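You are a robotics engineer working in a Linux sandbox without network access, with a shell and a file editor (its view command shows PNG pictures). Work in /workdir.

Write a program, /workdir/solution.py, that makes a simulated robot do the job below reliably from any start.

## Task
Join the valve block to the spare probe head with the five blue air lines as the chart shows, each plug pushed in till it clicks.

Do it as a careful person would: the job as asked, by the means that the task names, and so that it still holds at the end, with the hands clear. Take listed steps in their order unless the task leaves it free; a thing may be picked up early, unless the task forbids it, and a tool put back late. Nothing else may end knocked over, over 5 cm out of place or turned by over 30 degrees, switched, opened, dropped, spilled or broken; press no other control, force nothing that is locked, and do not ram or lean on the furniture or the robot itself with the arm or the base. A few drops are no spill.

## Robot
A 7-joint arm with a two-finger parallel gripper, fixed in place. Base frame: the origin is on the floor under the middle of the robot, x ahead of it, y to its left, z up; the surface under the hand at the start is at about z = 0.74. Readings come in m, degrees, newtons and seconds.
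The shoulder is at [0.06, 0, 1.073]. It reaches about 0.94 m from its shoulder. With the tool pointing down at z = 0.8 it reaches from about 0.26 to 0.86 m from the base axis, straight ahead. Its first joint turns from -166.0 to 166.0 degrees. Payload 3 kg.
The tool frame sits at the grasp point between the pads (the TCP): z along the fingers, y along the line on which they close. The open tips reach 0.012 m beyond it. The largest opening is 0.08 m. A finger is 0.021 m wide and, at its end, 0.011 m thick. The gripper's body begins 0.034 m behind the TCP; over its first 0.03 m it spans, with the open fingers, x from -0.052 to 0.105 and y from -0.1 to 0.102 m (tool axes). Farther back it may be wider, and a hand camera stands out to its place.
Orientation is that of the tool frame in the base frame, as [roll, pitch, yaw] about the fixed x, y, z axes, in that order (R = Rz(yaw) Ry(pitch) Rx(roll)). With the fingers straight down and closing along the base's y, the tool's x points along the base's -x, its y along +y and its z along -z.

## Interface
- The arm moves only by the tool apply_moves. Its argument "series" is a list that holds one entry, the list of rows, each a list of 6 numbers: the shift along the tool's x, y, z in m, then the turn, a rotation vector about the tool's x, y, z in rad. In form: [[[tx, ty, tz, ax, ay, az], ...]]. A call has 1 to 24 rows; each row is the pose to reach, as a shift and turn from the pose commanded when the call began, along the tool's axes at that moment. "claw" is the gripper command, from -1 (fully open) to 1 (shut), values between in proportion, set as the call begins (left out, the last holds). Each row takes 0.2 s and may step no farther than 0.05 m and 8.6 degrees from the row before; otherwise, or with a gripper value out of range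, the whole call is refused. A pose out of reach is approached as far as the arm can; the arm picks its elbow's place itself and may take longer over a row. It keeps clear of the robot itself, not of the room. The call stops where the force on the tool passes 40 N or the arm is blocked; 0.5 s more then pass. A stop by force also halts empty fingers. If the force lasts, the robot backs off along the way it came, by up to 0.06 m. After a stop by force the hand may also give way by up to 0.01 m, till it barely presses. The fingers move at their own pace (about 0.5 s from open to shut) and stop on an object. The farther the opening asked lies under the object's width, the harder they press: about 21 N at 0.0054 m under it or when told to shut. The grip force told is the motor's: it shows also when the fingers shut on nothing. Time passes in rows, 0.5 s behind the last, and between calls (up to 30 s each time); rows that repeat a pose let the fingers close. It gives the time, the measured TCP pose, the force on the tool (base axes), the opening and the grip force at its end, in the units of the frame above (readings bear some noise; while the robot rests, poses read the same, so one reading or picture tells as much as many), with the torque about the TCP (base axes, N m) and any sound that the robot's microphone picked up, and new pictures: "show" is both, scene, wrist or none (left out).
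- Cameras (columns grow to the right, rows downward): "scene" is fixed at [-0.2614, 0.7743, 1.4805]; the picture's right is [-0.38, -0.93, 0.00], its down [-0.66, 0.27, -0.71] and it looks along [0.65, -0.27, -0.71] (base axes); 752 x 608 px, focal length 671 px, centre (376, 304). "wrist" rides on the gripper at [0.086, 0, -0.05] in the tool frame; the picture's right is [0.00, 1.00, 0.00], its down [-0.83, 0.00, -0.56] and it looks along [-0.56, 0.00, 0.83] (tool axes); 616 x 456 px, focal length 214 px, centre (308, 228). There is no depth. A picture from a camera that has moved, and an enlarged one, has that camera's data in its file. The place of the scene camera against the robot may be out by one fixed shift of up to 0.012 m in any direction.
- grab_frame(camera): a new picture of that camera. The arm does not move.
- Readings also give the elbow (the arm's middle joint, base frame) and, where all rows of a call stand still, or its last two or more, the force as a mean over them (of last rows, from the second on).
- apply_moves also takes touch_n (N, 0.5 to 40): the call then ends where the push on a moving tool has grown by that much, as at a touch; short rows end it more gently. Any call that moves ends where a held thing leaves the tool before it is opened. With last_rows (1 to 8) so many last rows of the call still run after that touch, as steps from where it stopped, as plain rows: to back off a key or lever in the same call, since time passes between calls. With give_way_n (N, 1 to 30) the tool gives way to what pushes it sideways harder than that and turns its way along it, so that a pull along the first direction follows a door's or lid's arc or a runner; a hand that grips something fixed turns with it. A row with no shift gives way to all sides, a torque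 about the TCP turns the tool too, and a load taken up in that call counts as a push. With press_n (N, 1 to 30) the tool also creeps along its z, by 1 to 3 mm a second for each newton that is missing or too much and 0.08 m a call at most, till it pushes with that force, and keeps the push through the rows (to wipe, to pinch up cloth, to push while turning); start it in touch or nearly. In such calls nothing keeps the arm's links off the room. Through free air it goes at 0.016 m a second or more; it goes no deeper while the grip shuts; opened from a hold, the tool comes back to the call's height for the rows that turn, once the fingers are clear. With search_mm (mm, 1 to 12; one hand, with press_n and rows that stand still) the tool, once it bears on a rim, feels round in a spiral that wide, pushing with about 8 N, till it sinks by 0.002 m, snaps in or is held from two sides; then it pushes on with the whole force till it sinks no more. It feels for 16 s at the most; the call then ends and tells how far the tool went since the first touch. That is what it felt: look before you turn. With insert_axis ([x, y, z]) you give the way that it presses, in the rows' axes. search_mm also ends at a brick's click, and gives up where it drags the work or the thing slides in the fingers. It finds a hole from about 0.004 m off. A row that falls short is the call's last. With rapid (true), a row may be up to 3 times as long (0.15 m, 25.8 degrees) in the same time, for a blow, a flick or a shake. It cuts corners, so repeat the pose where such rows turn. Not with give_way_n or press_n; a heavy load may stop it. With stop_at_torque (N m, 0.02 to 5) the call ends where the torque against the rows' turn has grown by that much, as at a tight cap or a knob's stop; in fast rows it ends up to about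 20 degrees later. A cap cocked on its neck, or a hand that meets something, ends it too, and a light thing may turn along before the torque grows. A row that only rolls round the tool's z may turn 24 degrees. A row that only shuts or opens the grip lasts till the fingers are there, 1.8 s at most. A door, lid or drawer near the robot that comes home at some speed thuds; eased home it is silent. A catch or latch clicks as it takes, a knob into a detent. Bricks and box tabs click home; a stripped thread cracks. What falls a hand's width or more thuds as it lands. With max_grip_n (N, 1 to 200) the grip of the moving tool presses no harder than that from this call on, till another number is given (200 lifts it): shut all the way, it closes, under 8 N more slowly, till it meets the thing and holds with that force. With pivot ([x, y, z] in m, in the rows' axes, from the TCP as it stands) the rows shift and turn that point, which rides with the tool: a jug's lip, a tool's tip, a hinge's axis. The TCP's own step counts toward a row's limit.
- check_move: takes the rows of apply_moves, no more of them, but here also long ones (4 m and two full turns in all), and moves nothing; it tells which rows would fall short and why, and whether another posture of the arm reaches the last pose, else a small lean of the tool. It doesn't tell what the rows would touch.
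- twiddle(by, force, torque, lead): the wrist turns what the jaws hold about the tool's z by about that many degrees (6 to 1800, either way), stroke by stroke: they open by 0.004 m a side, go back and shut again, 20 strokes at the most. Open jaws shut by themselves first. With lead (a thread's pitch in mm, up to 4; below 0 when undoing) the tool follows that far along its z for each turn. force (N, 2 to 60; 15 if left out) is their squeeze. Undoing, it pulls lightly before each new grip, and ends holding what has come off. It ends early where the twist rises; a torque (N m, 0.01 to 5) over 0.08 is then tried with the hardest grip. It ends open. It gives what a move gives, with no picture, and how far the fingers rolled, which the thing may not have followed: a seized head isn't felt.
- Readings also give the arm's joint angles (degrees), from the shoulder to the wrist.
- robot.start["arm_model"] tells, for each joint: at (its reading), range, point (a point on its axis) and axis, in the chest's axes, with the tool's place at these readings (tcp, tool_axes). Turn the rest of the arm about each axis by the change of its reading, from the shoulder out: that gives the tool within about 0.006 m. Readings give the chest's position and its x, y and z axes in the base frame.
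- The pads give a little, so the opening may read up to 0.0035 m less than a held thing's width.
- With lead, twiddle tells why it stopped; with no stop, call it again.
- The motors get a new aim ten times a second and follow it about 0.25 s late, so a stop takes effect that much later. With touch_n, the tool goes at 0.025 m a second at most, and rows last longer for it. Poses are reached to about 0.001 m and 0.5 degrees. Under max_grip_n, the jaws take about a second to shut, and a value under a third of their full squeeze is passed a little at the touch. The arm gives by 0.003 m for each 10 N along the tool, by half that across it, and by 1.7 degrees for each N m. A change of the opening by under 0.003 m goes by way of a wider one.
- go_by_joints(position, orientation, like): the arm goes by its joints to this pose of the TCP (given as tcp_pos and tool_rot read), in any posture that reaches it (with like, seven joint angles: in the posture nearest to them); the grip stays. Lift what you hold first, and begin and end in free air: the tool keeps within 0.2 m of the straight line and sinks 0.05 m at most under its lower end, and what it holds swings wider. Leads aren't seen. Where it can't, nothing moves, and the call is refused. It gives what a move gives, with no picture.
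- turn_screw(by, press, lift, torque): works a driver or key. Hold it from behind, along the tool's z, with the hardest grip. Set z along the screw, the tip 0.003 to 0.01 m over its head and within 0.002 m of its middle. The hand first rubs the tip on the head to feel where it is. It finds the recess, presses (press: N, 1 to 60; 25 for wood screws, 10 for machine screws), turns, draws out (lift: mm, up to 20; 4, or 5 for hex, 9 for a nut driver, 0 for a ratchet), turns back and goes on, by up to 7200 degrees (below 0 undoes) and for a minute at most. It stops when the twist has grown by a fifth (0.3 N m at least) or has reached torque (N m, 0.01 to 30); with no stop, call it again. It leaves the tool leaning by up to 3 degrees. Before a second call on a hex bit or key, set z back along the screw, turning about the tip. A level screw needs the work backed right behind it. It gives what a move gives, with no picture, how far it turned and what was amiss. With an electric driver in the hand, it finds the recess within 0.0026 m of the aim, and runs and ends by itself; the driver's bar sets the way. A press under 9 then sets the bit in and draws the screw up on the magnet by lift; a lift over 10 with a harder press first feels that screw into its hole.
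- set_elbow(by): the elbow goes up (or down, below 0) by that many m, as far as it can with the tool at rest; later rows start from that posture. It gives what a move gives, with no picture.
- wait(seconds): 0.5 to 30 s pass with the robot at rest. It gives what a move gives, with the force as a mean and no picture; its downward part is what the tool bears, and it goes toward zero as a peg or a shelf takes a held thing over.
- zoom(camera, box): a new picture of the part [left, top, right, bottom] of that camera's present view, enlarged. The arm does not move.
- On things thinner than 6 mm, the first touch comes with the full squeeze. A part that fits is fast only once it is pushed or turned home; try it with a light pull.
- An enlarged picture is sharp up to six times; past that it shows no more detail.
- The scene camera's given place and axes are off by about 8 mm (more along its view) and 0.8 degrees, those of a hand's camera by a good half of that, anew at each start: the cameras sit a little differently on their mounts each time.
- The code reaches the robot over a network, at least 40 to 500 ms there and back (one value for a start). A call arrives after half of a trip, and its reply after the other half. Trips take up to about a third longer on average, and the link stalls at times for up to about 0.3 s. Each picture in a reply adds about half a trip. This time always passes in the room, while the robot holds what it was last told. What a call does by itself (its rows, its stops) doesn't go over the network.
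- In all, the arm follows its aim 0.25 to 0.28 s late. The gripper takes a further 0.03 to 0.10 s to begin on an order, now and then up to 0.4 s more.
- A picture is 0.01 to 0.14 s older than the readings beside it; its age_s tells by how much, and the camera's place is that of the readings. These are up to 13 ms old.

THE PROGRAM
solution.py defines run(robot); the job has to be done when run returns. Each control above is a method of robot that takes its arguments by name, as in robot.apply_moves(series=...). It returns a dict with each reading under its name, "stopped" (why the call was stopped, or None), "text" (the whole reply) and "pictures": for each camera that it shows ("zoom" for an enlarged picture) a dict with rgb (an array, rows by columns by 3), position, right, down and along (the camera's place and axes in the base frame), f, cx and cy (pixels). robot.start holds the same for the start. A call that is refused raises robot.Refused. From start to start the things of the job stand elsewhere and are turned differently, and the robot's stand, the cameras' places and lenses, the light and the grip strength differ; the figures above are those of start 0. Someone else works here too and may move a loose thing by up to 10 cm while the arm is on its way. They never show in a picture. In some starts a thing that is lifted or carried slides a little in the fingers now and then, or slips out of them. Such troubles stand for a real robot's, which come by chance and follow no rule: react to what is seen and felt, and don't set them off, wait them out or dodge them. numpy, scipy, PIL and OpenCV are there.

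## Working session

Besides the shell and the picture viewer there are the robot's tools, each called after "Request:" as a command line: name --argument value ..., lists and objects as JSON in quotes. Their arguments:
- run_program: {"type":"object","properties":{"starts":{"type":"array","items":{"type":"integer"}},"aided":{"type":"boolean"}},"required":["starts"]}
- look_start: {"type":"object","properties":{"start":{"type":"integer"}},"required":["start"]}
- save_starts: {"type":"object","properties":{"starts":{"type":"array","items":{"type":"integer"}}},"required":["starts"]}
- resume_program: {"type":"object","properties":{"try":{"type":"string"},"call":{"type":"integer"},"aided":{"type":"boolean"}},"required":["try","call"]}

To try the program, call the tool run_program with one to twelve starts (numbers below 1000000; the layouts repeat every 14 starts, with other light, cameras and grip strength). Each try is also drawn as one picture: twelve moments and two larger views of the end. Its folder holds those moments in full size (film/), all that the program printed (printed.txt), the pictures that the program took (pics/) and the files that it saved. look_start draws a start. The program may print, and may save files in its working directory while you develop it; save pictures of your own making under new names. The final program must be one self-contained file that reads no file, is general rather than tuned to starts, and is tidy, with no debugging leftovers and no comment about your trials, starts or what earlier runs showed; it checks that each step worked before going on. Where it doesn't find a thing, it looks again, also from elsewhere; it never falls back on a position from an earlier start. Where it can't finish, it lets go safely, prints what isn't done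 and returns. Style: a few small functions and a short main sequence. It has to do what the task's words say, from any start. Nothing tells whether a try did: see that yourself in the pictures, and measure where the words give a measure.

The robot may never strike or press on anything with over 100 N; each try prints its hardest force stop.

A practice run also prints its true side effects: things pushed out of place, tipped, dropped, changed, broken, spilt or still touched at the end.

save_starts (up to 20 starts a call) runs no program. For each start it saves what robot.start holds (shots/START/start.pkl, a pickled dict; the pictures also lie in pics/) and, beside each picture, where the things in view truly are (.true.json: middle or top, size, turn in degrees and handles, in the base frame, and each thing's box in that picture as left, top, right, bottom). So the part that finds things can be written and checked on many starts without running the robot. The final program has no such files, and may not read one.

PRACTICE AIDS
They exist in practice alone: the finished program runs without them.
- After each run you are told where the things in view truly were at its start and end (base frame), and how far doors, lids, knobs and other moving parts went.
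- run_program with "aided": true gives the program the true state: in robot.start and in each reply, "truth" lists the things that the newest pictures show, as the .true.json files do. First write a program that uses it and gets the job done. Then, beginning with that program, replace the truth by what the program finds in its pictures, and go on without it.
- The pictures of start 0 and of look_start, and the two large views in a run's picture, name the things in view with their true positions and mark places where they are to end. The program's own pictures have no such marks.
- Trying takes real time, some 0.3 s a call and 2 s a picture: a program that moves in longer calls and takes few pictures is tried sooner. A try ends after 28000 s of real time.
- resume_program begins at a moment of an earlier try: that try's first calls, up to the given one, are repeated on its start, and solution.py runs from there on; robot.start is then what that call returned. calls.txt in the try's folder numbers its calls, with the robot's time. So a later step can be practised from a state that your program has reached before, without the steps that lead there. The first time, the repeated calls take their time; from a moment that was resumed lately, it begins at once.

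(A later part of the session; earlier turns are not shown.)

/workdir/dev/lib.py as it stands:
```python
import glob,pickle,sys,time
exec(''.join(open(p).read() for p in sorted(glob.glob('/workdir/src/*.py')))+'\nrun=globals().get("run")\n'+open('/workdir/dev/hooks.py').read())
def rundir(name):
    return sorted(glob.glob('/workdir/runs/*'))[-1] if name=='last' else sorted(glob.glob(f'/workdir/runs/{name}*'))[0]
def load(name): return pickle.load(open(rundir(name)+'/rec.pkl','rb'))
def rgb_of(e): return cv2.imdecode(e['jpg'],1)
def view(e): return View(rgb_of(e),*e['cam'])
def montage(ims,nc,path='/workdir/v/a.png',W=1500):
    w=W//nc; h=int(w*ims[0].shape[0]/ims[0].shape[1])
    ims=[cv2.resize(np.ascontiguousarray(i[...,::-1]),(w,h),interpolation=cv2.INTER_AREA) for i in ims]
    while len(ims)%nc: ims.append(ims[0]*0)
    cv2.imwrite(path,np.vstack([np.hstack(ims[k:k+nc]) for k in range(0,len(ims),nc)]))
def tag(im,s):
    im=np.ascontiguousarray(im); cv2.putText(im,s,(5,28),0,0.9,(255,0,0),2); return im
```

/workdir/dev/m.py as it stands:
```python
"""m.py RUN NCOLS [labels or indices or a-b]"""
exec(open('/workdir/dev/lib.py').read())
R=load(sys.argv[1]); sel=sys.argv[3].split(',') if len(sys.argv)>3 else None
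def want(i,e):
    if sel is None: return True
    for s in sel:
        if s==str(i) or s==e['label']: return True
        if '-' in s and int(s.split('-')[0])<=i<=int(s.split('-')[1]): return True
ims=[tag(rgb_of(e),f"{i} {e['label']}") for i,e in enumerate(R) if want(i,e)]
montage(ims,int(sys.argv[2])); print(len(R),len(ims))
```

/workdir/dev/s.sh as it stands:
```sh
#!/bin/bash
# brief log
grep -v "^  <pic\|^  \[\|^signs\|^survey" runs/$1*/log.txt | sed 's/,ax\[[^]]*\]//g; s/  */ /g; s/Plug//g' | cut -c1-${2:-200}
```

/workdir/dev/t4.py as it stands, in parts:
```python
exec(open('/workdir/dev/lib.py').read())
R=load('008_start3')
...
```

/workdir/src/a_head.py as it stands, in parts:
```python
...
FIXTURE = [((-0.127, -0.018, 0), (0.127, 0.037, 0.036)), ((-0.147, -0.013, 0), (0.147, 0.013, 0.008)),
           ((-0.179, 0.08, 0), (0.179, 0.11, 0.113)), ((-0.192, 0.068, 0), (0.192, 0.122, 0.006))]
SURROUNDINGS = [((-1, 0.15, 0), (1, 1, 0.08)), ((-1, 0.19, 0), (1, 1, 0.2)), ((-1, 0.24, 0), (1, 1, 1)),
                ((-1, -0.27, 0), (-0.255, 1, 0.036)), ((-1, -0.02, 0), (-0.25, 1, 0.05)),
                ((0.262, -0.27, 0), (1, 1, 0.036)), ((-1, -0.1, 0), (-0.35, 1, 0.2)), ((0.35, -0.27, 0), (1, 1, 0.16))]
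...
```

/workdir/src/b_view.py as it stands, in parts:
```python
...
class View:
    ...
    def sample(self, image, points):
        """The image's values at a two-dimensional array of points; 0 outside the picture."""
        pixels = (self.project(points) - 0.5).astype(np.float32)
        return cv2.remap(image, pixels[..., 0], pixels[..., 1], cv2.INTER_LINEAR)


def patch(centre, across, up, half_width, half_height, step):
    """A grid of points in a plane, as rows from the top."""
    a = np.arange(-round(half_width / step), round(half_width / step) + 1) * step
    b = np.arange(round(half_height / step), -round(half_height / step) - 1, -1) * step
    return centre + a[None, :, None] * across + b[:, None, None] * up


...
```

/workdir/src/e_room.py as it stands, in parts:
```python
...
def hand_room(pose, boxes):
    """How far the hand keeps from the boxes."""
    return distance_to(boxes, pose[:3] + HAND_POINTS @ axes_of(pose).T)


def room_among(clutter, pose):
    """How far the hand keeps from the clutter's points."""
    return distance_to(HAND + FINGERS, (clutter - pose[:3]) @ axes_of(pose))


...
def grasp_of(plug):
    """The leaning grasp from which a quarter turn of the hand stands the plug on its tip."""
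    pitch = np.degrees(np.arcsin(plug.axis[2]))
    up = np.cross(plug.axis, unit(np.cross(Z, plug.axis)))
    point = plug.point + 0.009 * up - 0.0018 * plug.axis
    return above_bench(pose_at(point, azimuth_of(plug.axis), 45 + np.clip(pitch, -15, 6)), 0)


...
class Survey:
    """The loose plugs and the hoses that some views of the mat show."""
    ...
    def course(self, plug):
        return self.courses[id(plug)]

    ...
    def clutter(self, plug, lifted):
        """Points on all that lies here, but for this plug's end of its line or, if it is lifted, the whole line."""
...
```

View /workdir/v/a.png

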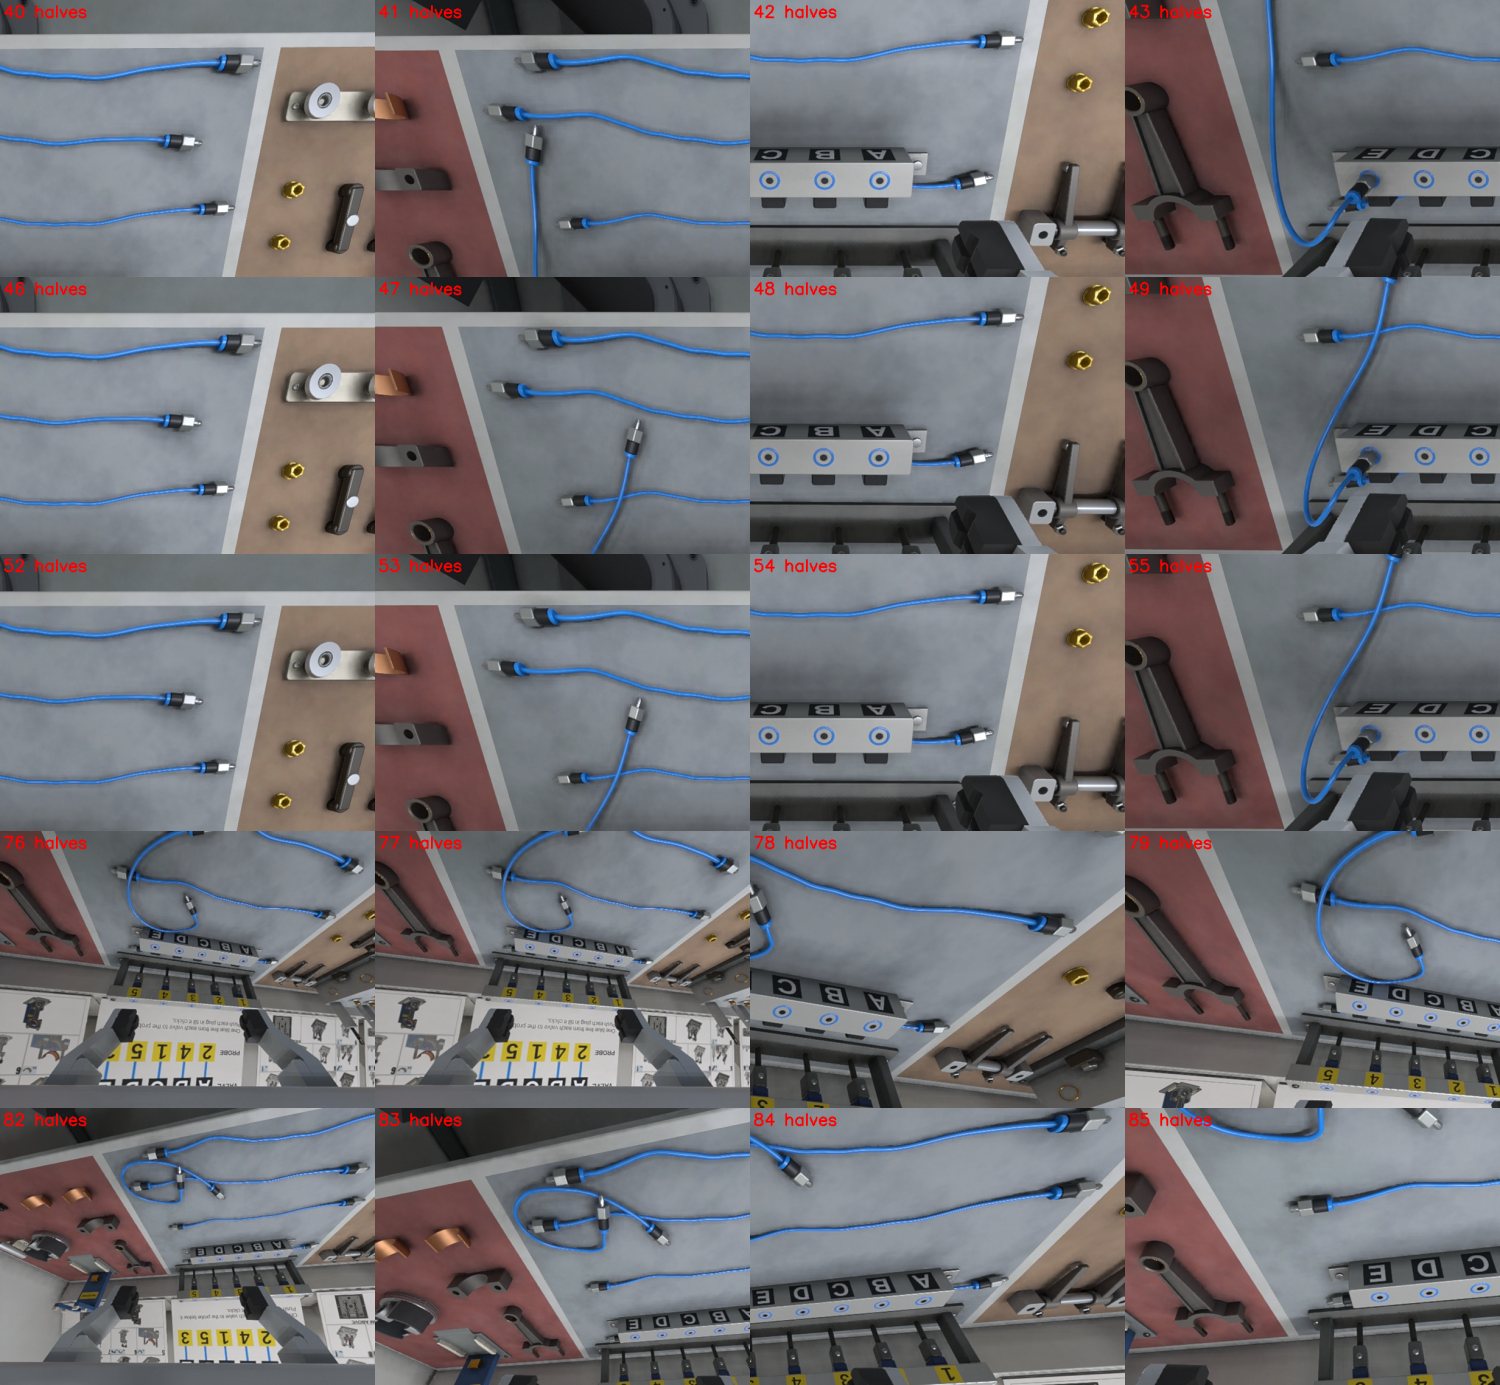

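```bash
cd /workdir && awk '/pic 39 /,/pic 53 /' runs/015_start16/log.txt | grep -v "^survey\|^signs\|<pic\|^close\|creep\|nudge\|push_home" | cut -c1-230 | sed 's/miss //; s/  */ /g' | head -40; echo ......; awk '/pic 75 /,/pic 83 /' runs/015_start16/log.txt | grep -v "^survey\|^signs\|<pic\|^close\|creep\|nudge\|push_home" | cut -c1-260 | sed 's/miss //; s/  */ /g'
```

```text
held (along 3.2 up -10.8 y 0.0 pitch -0.1 s 1.00) slide 0.881 0.5712621 seen (along 3.8 up -11.9 y 0.2 pitch 8.5 s 0.85)
trial 0.0 0.0
push 0.4 -0.5 -1.9 14.3 False
 [235 insert] [ 94.4 -11.1 76.6] [-98 -45 0] 0.6 0.0 F [ 0.1 -0.3 -0.3] gap 10.6 q [130, 51, -51, 138, 6, -20, 57] el 1.23
trial -2.8 0.0
push 1.2 -0.0 -8.9 8.9 True
 [246 insert] [94.6 -9. 60.2] [-98 -45 0] 0.8 0.1 F [0.3 0.8 0.8] gap 10.6 q [128, 54, -49, 137, 7, -21, 58] el 1.22
 [248 insert] [94.5 -9.1 61.3] [-98 -45 0] 0.8 0.1 F [0.1 0.1 0.1] gap 22.5 q [128, 54, -49, 137, 7, -21, 58] el 1.22
 [250 insert] [ 89.9 -45. 77.8] [-98 -45 0] 0.5 0.2 F [ 0.1 -0.1 0.3] gap 22.5 q [136, 50, -52, 143, 10, -21, 57] el 1.24
 [252 insert] [ 85.9 -74.9 178.5] [-98 -15 0] 0.6 0.1 F [-0.3 -0.8 0.5] gap 22.5 q [136, 11, -59, 142, -1, 21, 42] el 1.38
 [254 straighten] [ -1.9 -139.3 299.7] [-90 0 0] 2.0 0.1 F [-0.2 0.1 -0.1] gap 22.5 q [143, -6, -56, 127, -6, 56, 46] el 1.39
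 [257 swing_to] [ -0.2 -140.2 299.9] [-90 0 0] 0.3 0.2 F [ 1.1 -0.1 -0.3] gap 22.5 q [48, -5, 37, 128, 4, 56, 38] el 1.39
 [259 survey] [-50.1 -67.6 213.3] [-90 16 0] 1.4 0.3 F [ 0.5 0.1 -0.1] gap 80.0 q [52, 28, 35, 102, -6, 67, 43] el 1.32
choose Plug([ 164. -170. 6.3],az-110,ax[-0.34 -0.94 0. ],s0.97) [ 0.1629 -0.1731 0.0163 70. 15. 0. ] 5.2191
 [269 close_look] [ 103.4 -152.3 124.7] [70 15 0] 2.7 0.2 F [-0. 0.6 0.5] gap 21.3 q [33, 7, 41, 150, -49, 21, -86] el 1.38
 [270 close_look] [ 103.9 -152.1 124.8] [70 15 0] 2.8 0.1 F [ 0.9 0.6 -0.7] gap 21.3 q [33, 7, 41, 150, -48, 21, -86] el 1.38
 [272 close_look] [ 163.5 -173.2 66.3] [70 15 0] 0.6 0.1 F [-0.4 0.6 -0.4] gap 21.3 q [30, 15, 33, 152, -81, 17, -64] el 1.36
 [274 pick_up] [ 164.2 -171.4 36.1] [70 15 0] 1.2 0.1 F [ 0.1 -0.6 -1.1] gap 21.3 q [32, 22, 30, 149, -92, 19, -55] el 1.34
 [279 pick_up] [ 164.1 -171. 15.2] [70 15 0] 0.7 0.1 F [-0.4 1.1 -0.3] gap 21.3 q [32, 27, 30, 146, -98, 21, -50] el 1.33
 [281 pick_up] [ 164.1 -171. 15.1] [70 15 0] 0.6 0.1 F [-0.1 0. 0. ] gap 13.3 q [32, 27, 30, 146, -98, 21, -50] el 1.33
 [283 take] [ 164.3 -170.8 45.3] [70 15 0] 0.5 0.1 F [-0.3 -1.1 -0.5] gap 13.3 q [30, 20, 32, 150, -89, 19, -58] el 1.34
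put Plug([ 68.9 -153.6 6.3],az-100,ax[-0.17 -0.98 0. ],s1.00) [0. 0. 0.06]
 [285 rise] [ 163.8 -171.4 76.9] [70 15 0] 0.9 0.1 F [0.2 0.4 0.3] gap 13.3 q [28, 12, 35, 154, -77, 17, -68] el 1.37
 [287 put_down] [ 68.2 -156.3 77.1] [80 18 0] 0.8 0.2 F [-0.1 -0.9 0.2] gap 13.3 q [37, 21, 39, 143, -77, 24, -69] el 1.35
 [288 put_down] [ 69.4 -157.4 28.6] [80 18 0] 1.3 0.2 F [-0.3 -0.3 0.2] gap 13.3 q [41, 30, 34, 139, -90, 26, -58] el 1.31
 [290 put_down] [ 68.2 -156.6 17.5] [80 18 0] 0.7 0.2 F [-0.1 0.6 -0.7] gap 13.3 q [42, 32, 33, 138, -93, 27, -57] el 1.31
 [292 let_go] [ 68.5 -156.5 16.8] [80 18 0] 0.7 0.2 F [0.1 0. 0.1] gap 22.4 q [42, 32, 33, 138, -93, 27, -56] el 1.3
 [295 rise] [ 67.5 -157.3 200.1] [80 18 0] 0.9 0.1 F [-0.1 0.2 -0.1] gap 22.4 q [34, -9, 50, 152, -16, 23, -117] el 1.39
 [300 straighten] [ -0.5 -139.4 300.1] [-90 0 0] 0.8 0.2 F [ 0.4 -0.4 -0.6] gap 22.4 q [21, -8, 64, 127, 8, 57, 35] el 1.39
 [302 swing_to] [ -0.2 -139.7 299.7] [-90 0 0] 0.5 0.1 F [0.3 0.3 0.5] gap 22.4 q [45, -4, 41, 128, 4, 56, 38] el 1.4
 [303 survey] [-47.9 -68.7 212.4] [-90 16 0] 2.3 0.2 F [ 0.4 -1.3 -0.7] gap 79.8 q [51, 28, 36, 103, -6, 67, 43] el 1.32
choose Plug([ 68. -154. 6.3],az-120,ax[-0.5 -0.87 0. ],s0.82) [ 0.067 -0.1557 0.014 -120. 0. 0. ] 5.5
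 [311 close_look] [ 8.9 -123.6 124.6] [-120 0 0] 1.9 0.2 F [1. 0.4 0.7] gap 22.4 q [53, 18, 30, 133, -16, 32, 80] el 1.35
 [313 close_look] [ 67.6 -156.8 65.3] [-120 0 0] 1.8 0.2 F [-1.1 -0.1 0.4] gap 22.4 q [53, 19, 24, 144, -23, 20, 83] el 1.34
 [315 pick_up] [ 69.4 -156.2 36.3] [-120 0 0] 1.3 0.2 F [-1.2 0.6 0. ] gap 22.4 q [56, 24, 20, 142, -28, 16, 86] el 1.33
 [320 pick_up] [ 69.4 -154.9 13. ] [-120 0 0] 0.8 0.2 F [-0.4 0.1 -0.4] gap 22.4 q [60, 28, 16, 141, -31, 14, 88] el 1.31
 [321 pick_up] [ 69.3 -155. 13. ] [-120 0 0] 0.6 0.1 F [ 0.1 0.2 -0. ] gap 11.8 q [60, 28, 16, 141, -31, 14, 88] el 1.31
 [323 take] [ 68.6 -155.9 43.3] [-120 0 0] 0.7 0.2 F [ 0.8 -1.1 -0.7] gap 11.8 q [56, 23, 20, 143, -26, 17, 85] el 1.33
put Plug([ 68.9 -153.6 6.3],az-100,ax[-0.17 -0.98 0. ],s1.00) [0. 0. 0.06]
 [325 rise] [ 69.1 -155. 75.3] [-120 0 0] 0.7 0.1 F [-0.7 0.3 0. ] gap 11.8 q [52, 18, 26, 144, -21, 21, 81] el 1.35
......
 [454 pick_up] [ 58.2 -160.4 36.2] [-130 0 0] 1.5 0.2 F [0.6 0.1 0.5] gap 22.5 q [59, 24, 19, 142, -27, 17, 98] el 1.33
 [458 pick_up] [ 58.3 -158.5 12.7] [-130 0 0] 0.6 0.1 F [ 0.6 -0.1 -0.4] gap 22.5 q [62, 28, 15, 140, -30, 15, 100] el 1.31
 [460 pick_up] [ 58.3 -158.6 12.7] [-130 0 0] 0.5 0.1 F [-0.2 -0.1 0.2] gap 13.4 q [62, 28, 15, 140, -30, 15, 100] el 1.31
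 [461 take] [ 58.4 -159.1 43.3] [-130 0 0] 0.6 0.1 F [ 0.9 -0.5 0. ] gap 13.4 q [58, 23, 20, 142, -26, 18, 96] el 1.33
put Plug([ 68.9 -153.6 6.3],az-100,ax[-0.17 -0.98 0. ],s1.00) [0. 0. 0.06]
 [463 rise] [ 58. -158.3 74.3] [-130 0 0] 0.8 0.2 F [1. 0.7 0.2] gap 13.4 q [55, 18, 24, 143, -21, 22, 92] el 1.35
 [465 put_down] [ 68.5 -154.4 74.1] [-100 0 0] 0.6 0.3 F [-0. 0.6 -1.1] gap 13.4 q [47, 19, 30, 144, -25, 22, 64] el 1.35
 [466 put_down] [ 69.1 -154.1 26.5] [-100 0 0] 0.7 0.3 F [-0.2 0.1 0.7] gap 13.4 q [54, 27, 21, 141, -34, 17, 70] el 1.32
 [468 put_down] [ 68.9 -154.6 15.3] [-100 0 0] 0.7 0.2 F [ 0.9 -0.8 -0.1] gap 13.4 q [55, 28, 19, 140, -35, 15, 71] el 1.32
 [470 let_go] [ 68.8 -154.5 15.3] [-100 0 0] 0.6 0.2 F [-0.1 -0. -0.1] gap 22.3 q [55, 28, 19, 140, -35, 15, 71] el 1.32
 [473 rise] [ 69.6 -155.5 201.4] [-100 0 0] 1.9 0.1 F [-0.6 -0.6 -0.7] gap 22.3 q [40, -4, 42, 144, 5, 39, 42] el 1.39
 [474 pull_out] [ -0.4 -139.2 301.6] [-90 0 0] 1.8 0.1 F [-0.1 -0.8 0. ] gap 22.3 q [42, -5, 43, 127, 4, 56, 38] el 1.39
 [480 pull_out] [ 88.6 -44.6 77.3] [-98 -45 0] 1.3 0.4 F [1. 0. 0.2] gap 22.3 q [139, 54, -58, 143, -8, -21, 75] el 1.22
 [485 pull_out] [95.1 -9.1 59.3] [-98 -45 0] 0.8 0.1 F [-0.2 0.9 -0.1] gap 22.3 q [131, 57, -55, 137, -9, -22, 75] el 1.21
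 [486 pull_out] [94.9 -9.3 59.5] [-98 -45 0] 0.6 0.0 F [-0.5 -0.1 0.8] gap 10.6 q [131, 57, -55, 137, -9, -22, 75] el 1.21
 [491 pull_out] [ 94.9 -9.9 124. ] [-98 -45 0] 0.9 0.1 F [ 0.1 -0.1 -0.2] gap 10.5 q [136, 47, -62, 141, -11, -16, 69] el 1.26 heard: pop
 [495 recover] [ 87.3 -59.8 173.8] [-98 -45 0] 1.1 0.0 F [-0.1 -0.1 -1.1] gap 10.7 q [129, 29, -36, 134, 89, -23, -30] el 1.32
put Plug([ 184.6 -202.9 6.3],az-16,ax[ 0.96 -0.28 0. ],s1.00) [-0.25 0. 0.35]
 [501 rise] [ 87. -59.3 187.4] [-98 -45 0] 1.0 0.1 F [ 1. 1. -0.9] gap 10.7 q [128, 26, -35, 132, 95, -24, -39] el 1.32
 [502 put_down] [ 52.5 -91.9 229.6] [-79 -24 0] 214.3 69.4 F [ 0.7 -0.4 -0.1] gap 10.7 q [88, 16, -2, 111, 158, -33, -133] el 1.35 out of reach, approached as far as the arm can: row 4 (row 4: joint 6 at its end (1 is at the shoulder); short by 0.005 m
 [503 put_down] [ 57.6 -97.4 220.4] [-77 -22 0] 250.2 66.8 F [0.9 0.1 0. ] gap 10.7 q [83, 17, 1, 112, 162, -33, -140] el 1.35 out of reach, approached as far as the arm can: row 1 (row 1: joint 5, 6 at its end (1 is at the shoulder); short by 0.007 m 
 [509 put_down] [ 57.9 -97.2 173.1] [-77 -22 0] 0.4 0.1 F [ 0.1 -0.6 0. ] gap 10.7 q [79, 21, 8, 114, 153, -28, -130] el 1.34
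 [514 put_down] [ 57.1 -97.4 126.4] [-77 -22 0] 1.3 0.1 F [-0. 0.4 0.5] gap 10.7 q [83, 25, 4, 116, 148, -23, -124] el 1.32
 [519 put_down] [ 57.4 -97. 78.5] [-77 -22 0] 0.9 0.1 F [ 0.3 -0.4 0.1] gap 10.7 q [89, 31, -1, 116, 144, -17, -117] el 1.3
 [525 put_down] [ 58.3 -96.8 33.3] [-77 -22 0] 3.3 0.1 F [ 0.6 -0.7 0.7] gap 10.7 q [95, 37, -7, 116, 142, -12, -112] el 1.28 stopped in row 24: touch
 [526 let_go] [ 58.3 -96.8 33.3] [-77 -22 0] 0.0 0.0 F [ 0. -0.1 0.3] gap 22.8 q [95, 37, -7, 116, 142, -12, -112] el 1.28
 [529 rise] [ 56.2 -97.5 201.1] [-77 -22 0] 2.5 0.0 F [0.6 0.3 0.8] gap 22.8 q [72, 19, 16, 113, 151, -32, -130] el 1.35
 [530 survey] [ 51.2 -96.3 200.4] [-77 -20 0] 105.6 36.6 F [ 0.4 -0.1 0.2] gap 79.6 q [84, 20, 0, 110, 163, -33, -140] el 1.34 out of reach, approached as far as the arm can: row 1 (row 1: joint 5, 6 at its end (1 is at the shoulder); short by 0.014 m
 [532 survey] [ 50.3 -96. 200.6] [-77 -20 0] 172.0 32.6 F [ 0.1 -0.4 -0.4] gap 79.6 q [84, 20, 0, 110, 163, -33, -140] el 1.34 out of reach, approached as far as the arm can: row 1 (row 1: joint 5, 6 at its end (1 is at the shoulder); short by 0.033 m
choose Plug([ 38. -75. 6.3],az-60,ax[ 0.5 -0.87 0. ],s0.94) [ 0.0453 -0.0869 0.0217 -80. -20. -12. ] 6.8185
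 [545 close_look] [-18.4 -98.7 130.5] [-80 -20 -12] 1.4 0.3 F [-0.1 -0. -0.9] gap 22.0 q [66, 31, 27, 108, 144, -24, -120] el 1.31
 [547 close_look] [ 46.4 -89.1 72.3] [-80 -20 -12] 2.5 0.3 F [-0.4 -0.7 -0.8] gap 22.0 q [64, 32, 22, 117, 139, -13, -118] el 1.3
 [549 pick_up] [ 46.1 -85.3 40.7] [-80 -20 -12] 2.1 0.3 F [ 0.8 -0.2 -0.3] gap 22.0 q [69, 35, 16, 116, 138, -10, -116] el 1.28
 [554 pick_up] [ 46.3 -84.6 19.4] [-80 -20 -12] 2.5 0.2 F [0.6 0.6 0.2] gap 22.0 q [73, 38, 12, 115, 137, -7, -114] el 1.27
 [556 pick_up] [ 45.9 -84.4 21.7] [-80 -20 -12] 0.8 0.2 F [-0.1 -1.1 4.3] gap 11.8 q [73, 37, 12, 115, 137, -7, -114] el 1.28
 [557 take] [ 46.4 -86.1 49.3] [-80 -20 -12] 2.5 0.2 F [ 0.2 -0.6 0.9] gap 11.8 q [68, 34, 18, 116, 136, -11, -114] el 1.29
put Plug([ 110.3 -204.5 6.3],az-100,ax[-0.17 -0.98 0. ],s1.00) [0. 0. 0.06]
 [561 rise] [ 46.8 -85.4 81.8] [-80 -20 -12] 2.6 0.2 F [-0.4 -0.5 0.3] gap 11.8 q [60, 32, 27, 117, 135, -15, -115] el 1.3
 [564 put_down] [ 108.6 -215.4 83. ] [-100 -20 0] 2.0 0.1 F [-1. -0.1 0.5] gap 11.8 q [120, 23, -22, 137, 142, -16, -78] el 1.33
 [565 put_down] [ 107.3 -216.2 35.2] [-100 -20 0] 1.5 0.1 F [-0. 0.8 -0.1] gap 11.8 q [125, 32, -25, 136, 142, -9, -73] el 1.31
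 [567 put_down] [ 109.5 -216.3 24.8] [-100 -20 0] 1.7 0.1 F [ 0.1 -0.4 1.5] gap 11.8 q [126, 34, -26, 136, 142, -8, -72] el 1.29 stopped in row 7: touch
 [569 let_go] [ 109.5 -216.4 24.8] [-100 -20 0] 0.1 0.0 F [ 0.2 -0.1 0.2] gap 21.7 q [126, 34, -26, 136, 142, -8, -72] el 1.29
 [571 rise] [ 109.4 -216.2 199.6] [-100 -20 0] 0.5 0.0 F [ 0.3 -0.6 -0.2] gap 21.7 q [116, 6, -21, 135, 151, -33, -96] el 1.38
 [573 survey] [ 99.6 -207.4 199. ] [-99 -18 0] 204.3 34.2 F [-0.6 -0.8 0. ] gap 80.3 q [130, 10, -39, 130, 164, -33, -111] el 1.37 out of reach, approached as far as the arm can: row 1 (row 1: joint 5, 6 at its end (1 is at the shoulder); short by 0
```

```bash
cd /workdir && grep -n "30[2-9]\.[0-9] s" runs/015_start16/calls.txt | head -20; python - <<'E'
import pickle
s=pickle.load(open('/workdir/shots/2/start.pkl','rb'))
for j in s['arm_model']['joints'] if isinstance(s['arm_model'],dict) and 'joints' in s['arm_model'] else s['arm_model']: print(j)
E
cat dev/kin.py | head -60
```

```text
175:175 303.1 s apply_moves
176:176 303.2 s zoom
177:177 303.4 s zoom
178:178 303.6 s zoom
179:179 304.1 s zoom
180:180 308.8 s check_move
at
range
point
axis
slides
tcp
tool_axes
import sys; sys.path.insert(0,'dev')
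from base import *
from scipy.optimize import least_squares
d=pickle.load(open('shots/0/start.pkl','rb')); M=d['arm_model']; CH=np.array([0,0,1.0733])
at=np.radians(M['at']); rng=np.radians(M['range']); PT=np.array(M['point'])+CH; AX=np.array([unit(a) for a in M['axis']]); T0=np.array(M['tcp'])+CH
R0=Rot.from_matrix(np.array(M['tool_axes']).T).as_matrix()
def fk(q,full=False):
    R=np.eye(3); t=np.zeros(3); pts=[];axs=[]
    for k in range(7):
        pts.append(R@PT[k]+t); axs.append(R@AX[k])
        Q=cv2.Rodrigues(AX[k]*(q[k]-at[k]))[0]
        t=t+R@(PT[k]-Q@PT[k]); R=R@Q
    if full: return R@T0+t,R@R0,np.array(pts),np.array(axs)
    return R@T0+t,R@R0
def ik(p,R,q0,it=60):
    q=q0.copy()
    for _ in range(it):
        t,Rt,pts,axs=fk(q,True)
        e=np.r_[p-t,0.3*Rot.from_matrix(R@Rt.T).as_rotvec()]
        if np.linalg.norm(e)<2e-4: return q
        J=np.vstack([np.cross(axs,t-pts).T,0.3*axs.T])
        dq=J.T@np.linalg.solve(J@J.T+1e-4*np.eye(6),e); dq*=min(1,0.4/np.abs(dq).max())
        q=np.clip(q+dq,rng[:,0],rng[:,1])
    return None
def best(p,R,n=25):
    g=np.random.default_rng(0); out=[]
    for _ in range(n):
        q0=np.r_[np.arctan2(p[1],p[0]-0.06),0.4,0,2,0,0.8,0]+g.normal(size=7)*[0.6,0.3,0.8,0.3,1.2,0.5,1.0]
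        q=ik(p,R,np.clip(q0,rng[:,0],rng[:,1]))
        if q is not None: out.append((np.degrees(np.minimum(q-rng[:,0],rng[:,1]-q).min()),np.degrees(q).round(),fk(q,True)[2][3][2].round(2)))
    return max(out,key=lambda o:o[0]) if out else None
if __name__=='__main__':
    Bn=pickle.load(open('dev/benches.pkl','rb'))
    for i in (0,3,5,13):
        o,u=Bn[i]; u=np.r_[u,0]; v=np.cross(Z,u); O=np.r_[o,0.74]; W=lambda a,b,c:O+a*u+b*v+c*Z
        print('layout',i)
        for name,p,R in [('valveA',W(-0.096,-0.009,0.055),gripR(-Z,-v,45)),('valveE',W(0.096,-0.009,0.055),gripR(-Z,-v,45)),('valveE hi',W(0.096,-0.009,0.15),gripR(-Z,-v,45)),
            ('probe1',W(-0.128,0.086,0.13),gripR(-Z,-v,45)),('probe5',W(0.128,0.086,0.13),gripR(-Z,-v,45)),
            ('tail',W(0.1,-0.22,0.016),gripR(-v,Z,45)),('tailA',W(-0.15,-0.15,0.016),gripR(-v,Z,45)),('+u',W(0.2,-0.24,0.016),gripR(u,Z,45)),('-u',W(-0.2,-0.05,0.016),gripR(-u,Z,45)),
            ('hang',W(0.1,-0.22,0.38),gripR(-v,Z,0)),('hang45',W(0.1,-0.22,0.38),gripR(-v,Z,45)),('hang45A',W(-0.15,-0.1,0.38),gripR(-v,Z,45)),('over',W(0,-0.08,0.22),gripR(-v,Z,20))]:
            print('  ',name,best(p,R))
```

```bash
cd /workdir && cat > /tmp/t23.py <<'E'
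exec(open('/workdir/dev/lib.py').read())
R=load(sys.argv[1]); 
ims=[]
for first in map(int,sys.argv[2].split(',')):
    mat=Survey([view(R[k]) for k in range(first,first+4)],FIXTURE)
    tgt=np.array(eval(sys.argv[3]))
    plug=min(mat.plugs,key=lambda p:np.linalg.norm(p.point[:2]-tgt))
    cl=mat.clutter(plug,False); g=grasp_of(plug)
    print(first,len(mat.course(plug)),room_among(cl,g),hand_room(g,FIXTURE+SURROUNDINGS))
    grid=patch(plug.point*[1,1,0]+0.003*Z,X,Y,0.06,0.06,0.0003)
    im=np.ascontiguousarray(np.max([v.sample(v.rgb,grid) for v in mat.views],0))
    px=lambda p:(int((p[0]-plug.point[0]+0.06)/0.0003),int((plug.point[1]-p[1]+0.06)/0.0003))
    for p in cl: cv2.circle(im,px(p),2,(255,0,0),-1)
    for p in mat.course(plug): cv2.circle(im,px(p),2,(0,255,0),-1)
    ims.append(im)
montage(ims,4)
E
python /tmp/t23.py 015_start16 46,52,58,64 "(0.065,-0.155)" | grep -v "^survey"
```

```text
46 70 0.006024170301241653 0.004186644104552013
52 70 0.006025384430079534 0.004186644104552013
58 70 0.006024170301241653 0.004186644104552013
64 70 0.008614428236124148 0.003951533137039949
```

View /workdir/v/a.png

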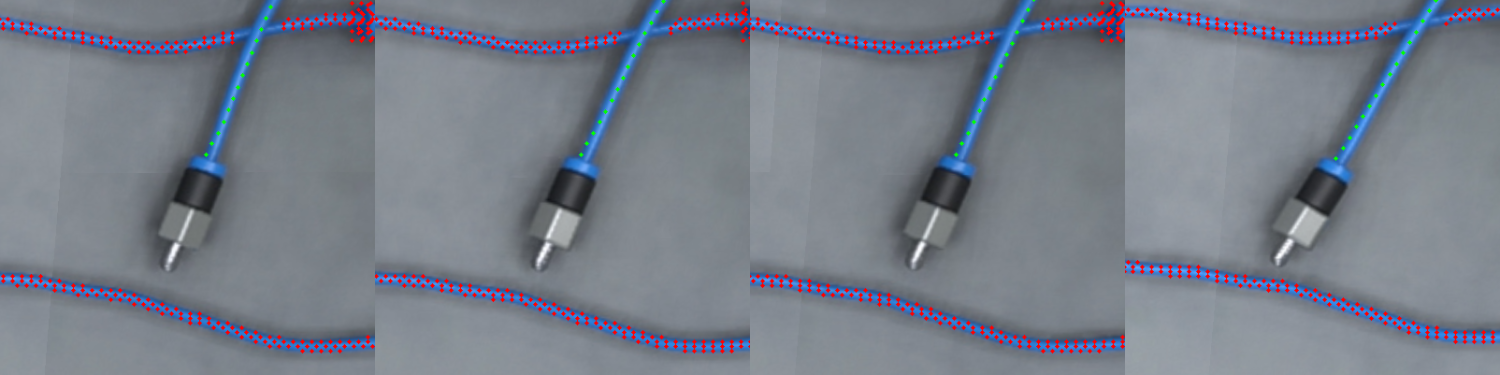

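```bash
cd /workdir && dev/s.sh 015_start14 230 | sed -n 14,48p | grep -v "^trial" | sed 's/^close ([^)]*) ([^)]*) ([^)]*)/close/'; grep -n "<pic" runs/015_start14/log.txt | awk '{print $3,$4}' | tr '\n' ' ' | cut -c1-900
```

```text
push 0.9 0.5 -9.4 8.9 True
ports E3
choose ([ 121. -167. 6.3],az-10,s0.97) direct 10.9711
close ([ 121.2 -166.6 7.9],az-8,s0.46) ([ 120.7 -166. 6.8],az-4,s0.56)
lay ([ 41.7 -179.9 6.3],az-125,s1.00) 0.0115
held (along 3.1 up -9.6 y 0.0 pitch -0.1 s 1.00) slide 0.6357 0.2827588 seen (along 3.2 up -11.1 y -0.5 pitch 7.0 s 0.79)
push -0.3 0.3 -9.8 9.0 True
choose ([ 44. -184. 6.3],az-130,s0.99) direct 8.5
close ([ 43.9 -184.9 5.5],az-130,s0.91) ([ 43.9 -184.7 5.4],az-131,s0.87)
held (along 2.8 up -10.9 y -0.0 pitch 0.0 s 1.00) slide 11.6341 0.27314764 seen (along 15.3 up -7.0 y 1.3 pitch 24.4 s 0.28)
SETBACK the plug has slid in the fingers
put ([ 20.9 -153.6 6.3],az-100,s1.00) [0. 0. 0.17]
choose ([ 22. -155. 6.3],az-150,s0.99) [ 0.0203 -0.156 0.014 -150. 0. 0. ] 5.5
close ([ 23.3 -155.8 5.7],az-150,s0.85) ([ 23.3 -155.8 5.7],az-148,s0.80)
put ([ 20.9 -153.6 6.3],az-100,s1.00) [0. 0. 0.06]
choose ([ 27. -156. 6.3],az-150,s1.00) [ 0.0253 -0.157 0.014 -150. 0. 0. ] 5.5
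close ([ 27.5 -155.9 5.8],az-154,s0.78) ([ 27.5 -155.9 5.9],az-154,s0.75)
put ([ 27.9 -190.9 6.3],az-96,s1.00) [0. 0. 0.06]
choose ([ 33. -194. 6.3],az-130,s0.99) direct 8.3848
close ([ 33.6 -192.9 5.8],az-134,s0.88) ([ 33.5 -193. 5.9],az-134,s0.89)
put ([ 27.9 -190.9 6.3],az-96,s1.00) [0. 0. 0.06]
choose ([ 33. -194. 6.3],az-130,s0.99) direct 8.3848
close ([ 33.6 -192.9 5.5],az-132,s0.79) ([ 33.2 -193.2 6. ],az-134,s0.83)
held (along 2.0 up -10.7 y -0.0 pitch 0.1 s 1.00) slide 9.6844 0.12429789 seen (along 13.8 up -12.2 y 1.4 pitch 19.5 s 0.33)
SETBACK the plug has slid in the fingers
put ([ 20.9 -153.6 6.3],az-100,s1.00) [0. 0. 0.17]
choose ([ 22. -156. 6.3],az-150,s0.99) [ 0.0203 -0.157 0.014 -150. 0. 0. ] 5.5
close ([ 23. -156.2 6.1],az-149,s0.84) ([ 23. -156.2 6. ],az-149,s0.84)
put ([ 20.9 -153.6 6.3],az-100,s1.00) [0. 0. 0.06]
put ([ 150. -150. 6.3],az0,s1.00) [-0.25 0. 0.35]
choose ([ 167. -231. 6.3],az0,s0.97) direct 10.9673
close ([ 166.4 -232.9 6.2],az-2,s0.79) ([ 166.8 -232.9 6.4],az-2,s0.85)
lay ([ 54.3 -179.9 6.3],az-121,s1.00) 0.0115
0 from_near> 1 from_near> 2 from_near> 3 from_near> 4 from_near> 5 from_there> 6 from_there> 7 halves> 8 halves> 9 halves> 10 halves> 11 close_look> 12 close_look> 13 in_hand> 14 halves> 15 halves> 16 halves> 17 halves> 18 close_look> 19 close_look> 20 in_hand> 21 check_ports> 22 halves> 23 halves> 24 halves> 25 halves> 26 close_look> 27 close_look> 28 in_hand> 29 halves> 30 halves> 31 halves> 32 halves> 33 close_look> 34 close_look> 35 in_hand> 36 scene> 37 halves> 38 halves> 39 halves> 40 halves> 41 close_look> 42 close_look> 43 halves> 44 halves> 45 halves> 46 halves> 47 close_look> 48 close_look> 49 halves> 50 halves> 51 halves> 52 halves> 53 close_look> 54 close_look> 55 halves> 56 halves> 57 halves> 58 halves> 59 close_look>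 60 close_look> 61 in_hand> 62 scene> 63 halves> 64 halves> 65 halves> 66 halves> 67 close_look> 68 close_look> 69 halves> 70 halves> 71 halves> 72 halves> 73 c
```

```bash
cd /workdir && python dev/m.py 015_start14 5 29-38,39-44,51-62 
```

```text
142 28
```

View /workdir/v/a.png

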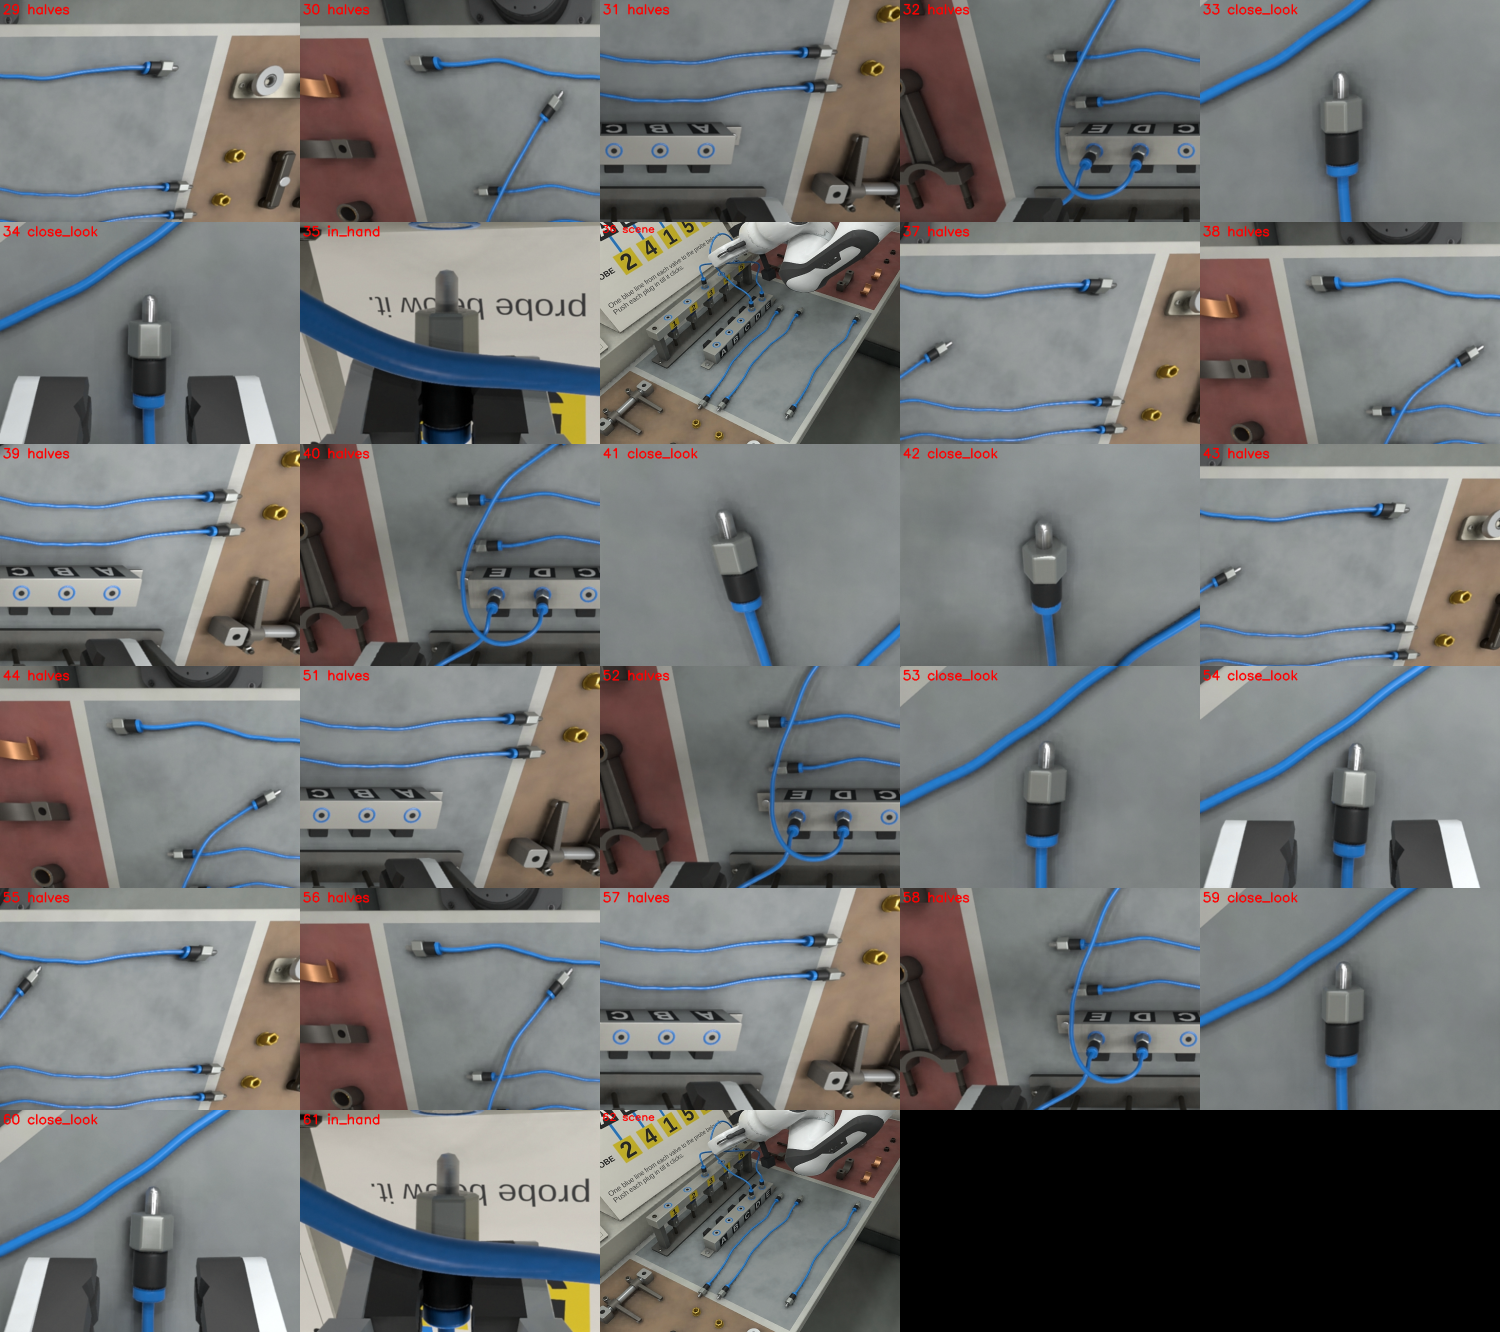

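```bash
cd /workdir && python - <<'E'
exec(open('/workdir/dev/lib.py').read())
R=load('015_start25')
idx=[i for i,e in enumerate(R) if e['label'] in('check_ports','scene','in_hand')]
print([(i,R[i]['label'][:2]) for i in idx])
cp=[i for i in idx if R[i]['label']=='check_ports']
sel=[cp[0],cp[1],cp[2]]+[i for i in idx if cp[2]<i<=cp[3]][1:]
montage([tag(rgb_of(R[i]),str(i)) for i in sel],4,W=1700)
E
grep "^push" runs/015_start25/log.txt | sed -n 8,20p | tr '\n' ';'; grep -B1 -A6 "pick_up\] .*gap 1[3-9]" runs/015_start14/log.txt | grep "take\]" | cut -c1-100
```

```text
[(25, 'in'), (32, 'in'), (33, 'ch'), (40, 'in'), (47, 'in'), (48, 'ch'), (55, 'in'), (62, 'in'), (63, 'ch'), (70, 'in'), (77, 'in'), (78, 'sc'), (79, 'sc'), (86, 'in'), (87, 'sc'), (88, 'sc'), (95, 'in'), (96, 'sc'), (97, 'sc'), (104, 'in'), (105, 'ch'), (118, 'sc'), (125, 'sc'), (138, 'in'), (145, 'in'), (146, 'ch')]
push 0.4 -0.9 -11.9 21.0 False;push 0.3 -0.5 -12.2 18.8 False;push -1.3 0.4 -8.0 21.1 False;push 1.4 0.3 -12.5 20.3 False;push -1.3 -0.2 -10.0 20.7 False;push -1.1 0.1 -11.7 19.7 False;push -1.2 -0.2 -13.9 16.5 False;push 0.6 -0.5 -12.6 17.3 False;push 0.4 0.3 -15.2 14.5 False;push -0.9 -0.5 -9.3 20.1 False;push 0.5 -0.4 -9.7 20.0 False;push 1.0 0.2 -2.1 9.0 False;push -0.1 0.6 -9.7 23.1 False;  [288 take] [  22.1 -155.8   43.5] [-150    0    0] miss 1.1 0.1 F [ 0.8 -0.4 -0.1] gap 13.8 q [88,
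  [323 take] [  25.4 -156.6   43.8] [-150    0    0] miss 0.7 0.1 F [-0.5  0.1  0.1] gap 13.8 q [86,
  [355 take] [  31.9 -193.6   46.3] [-134   44    0] miss 1.5 0.0 F [-0.6 -0.8 -0.7] gap 13.5 q [65,
  [428 take] [  20.9 -157.9   41.7] [-150    0    0] miss 0.9 0.1 F [-0.3  0.  -0.1] gap 13.7 q [82,
  [746 take] [131.5 -95.3  47.9] [180  30   0] miss 1.0 0.1 F [-0.6 -0.3  0.1] gap 13.5 q [69, 38, -
```

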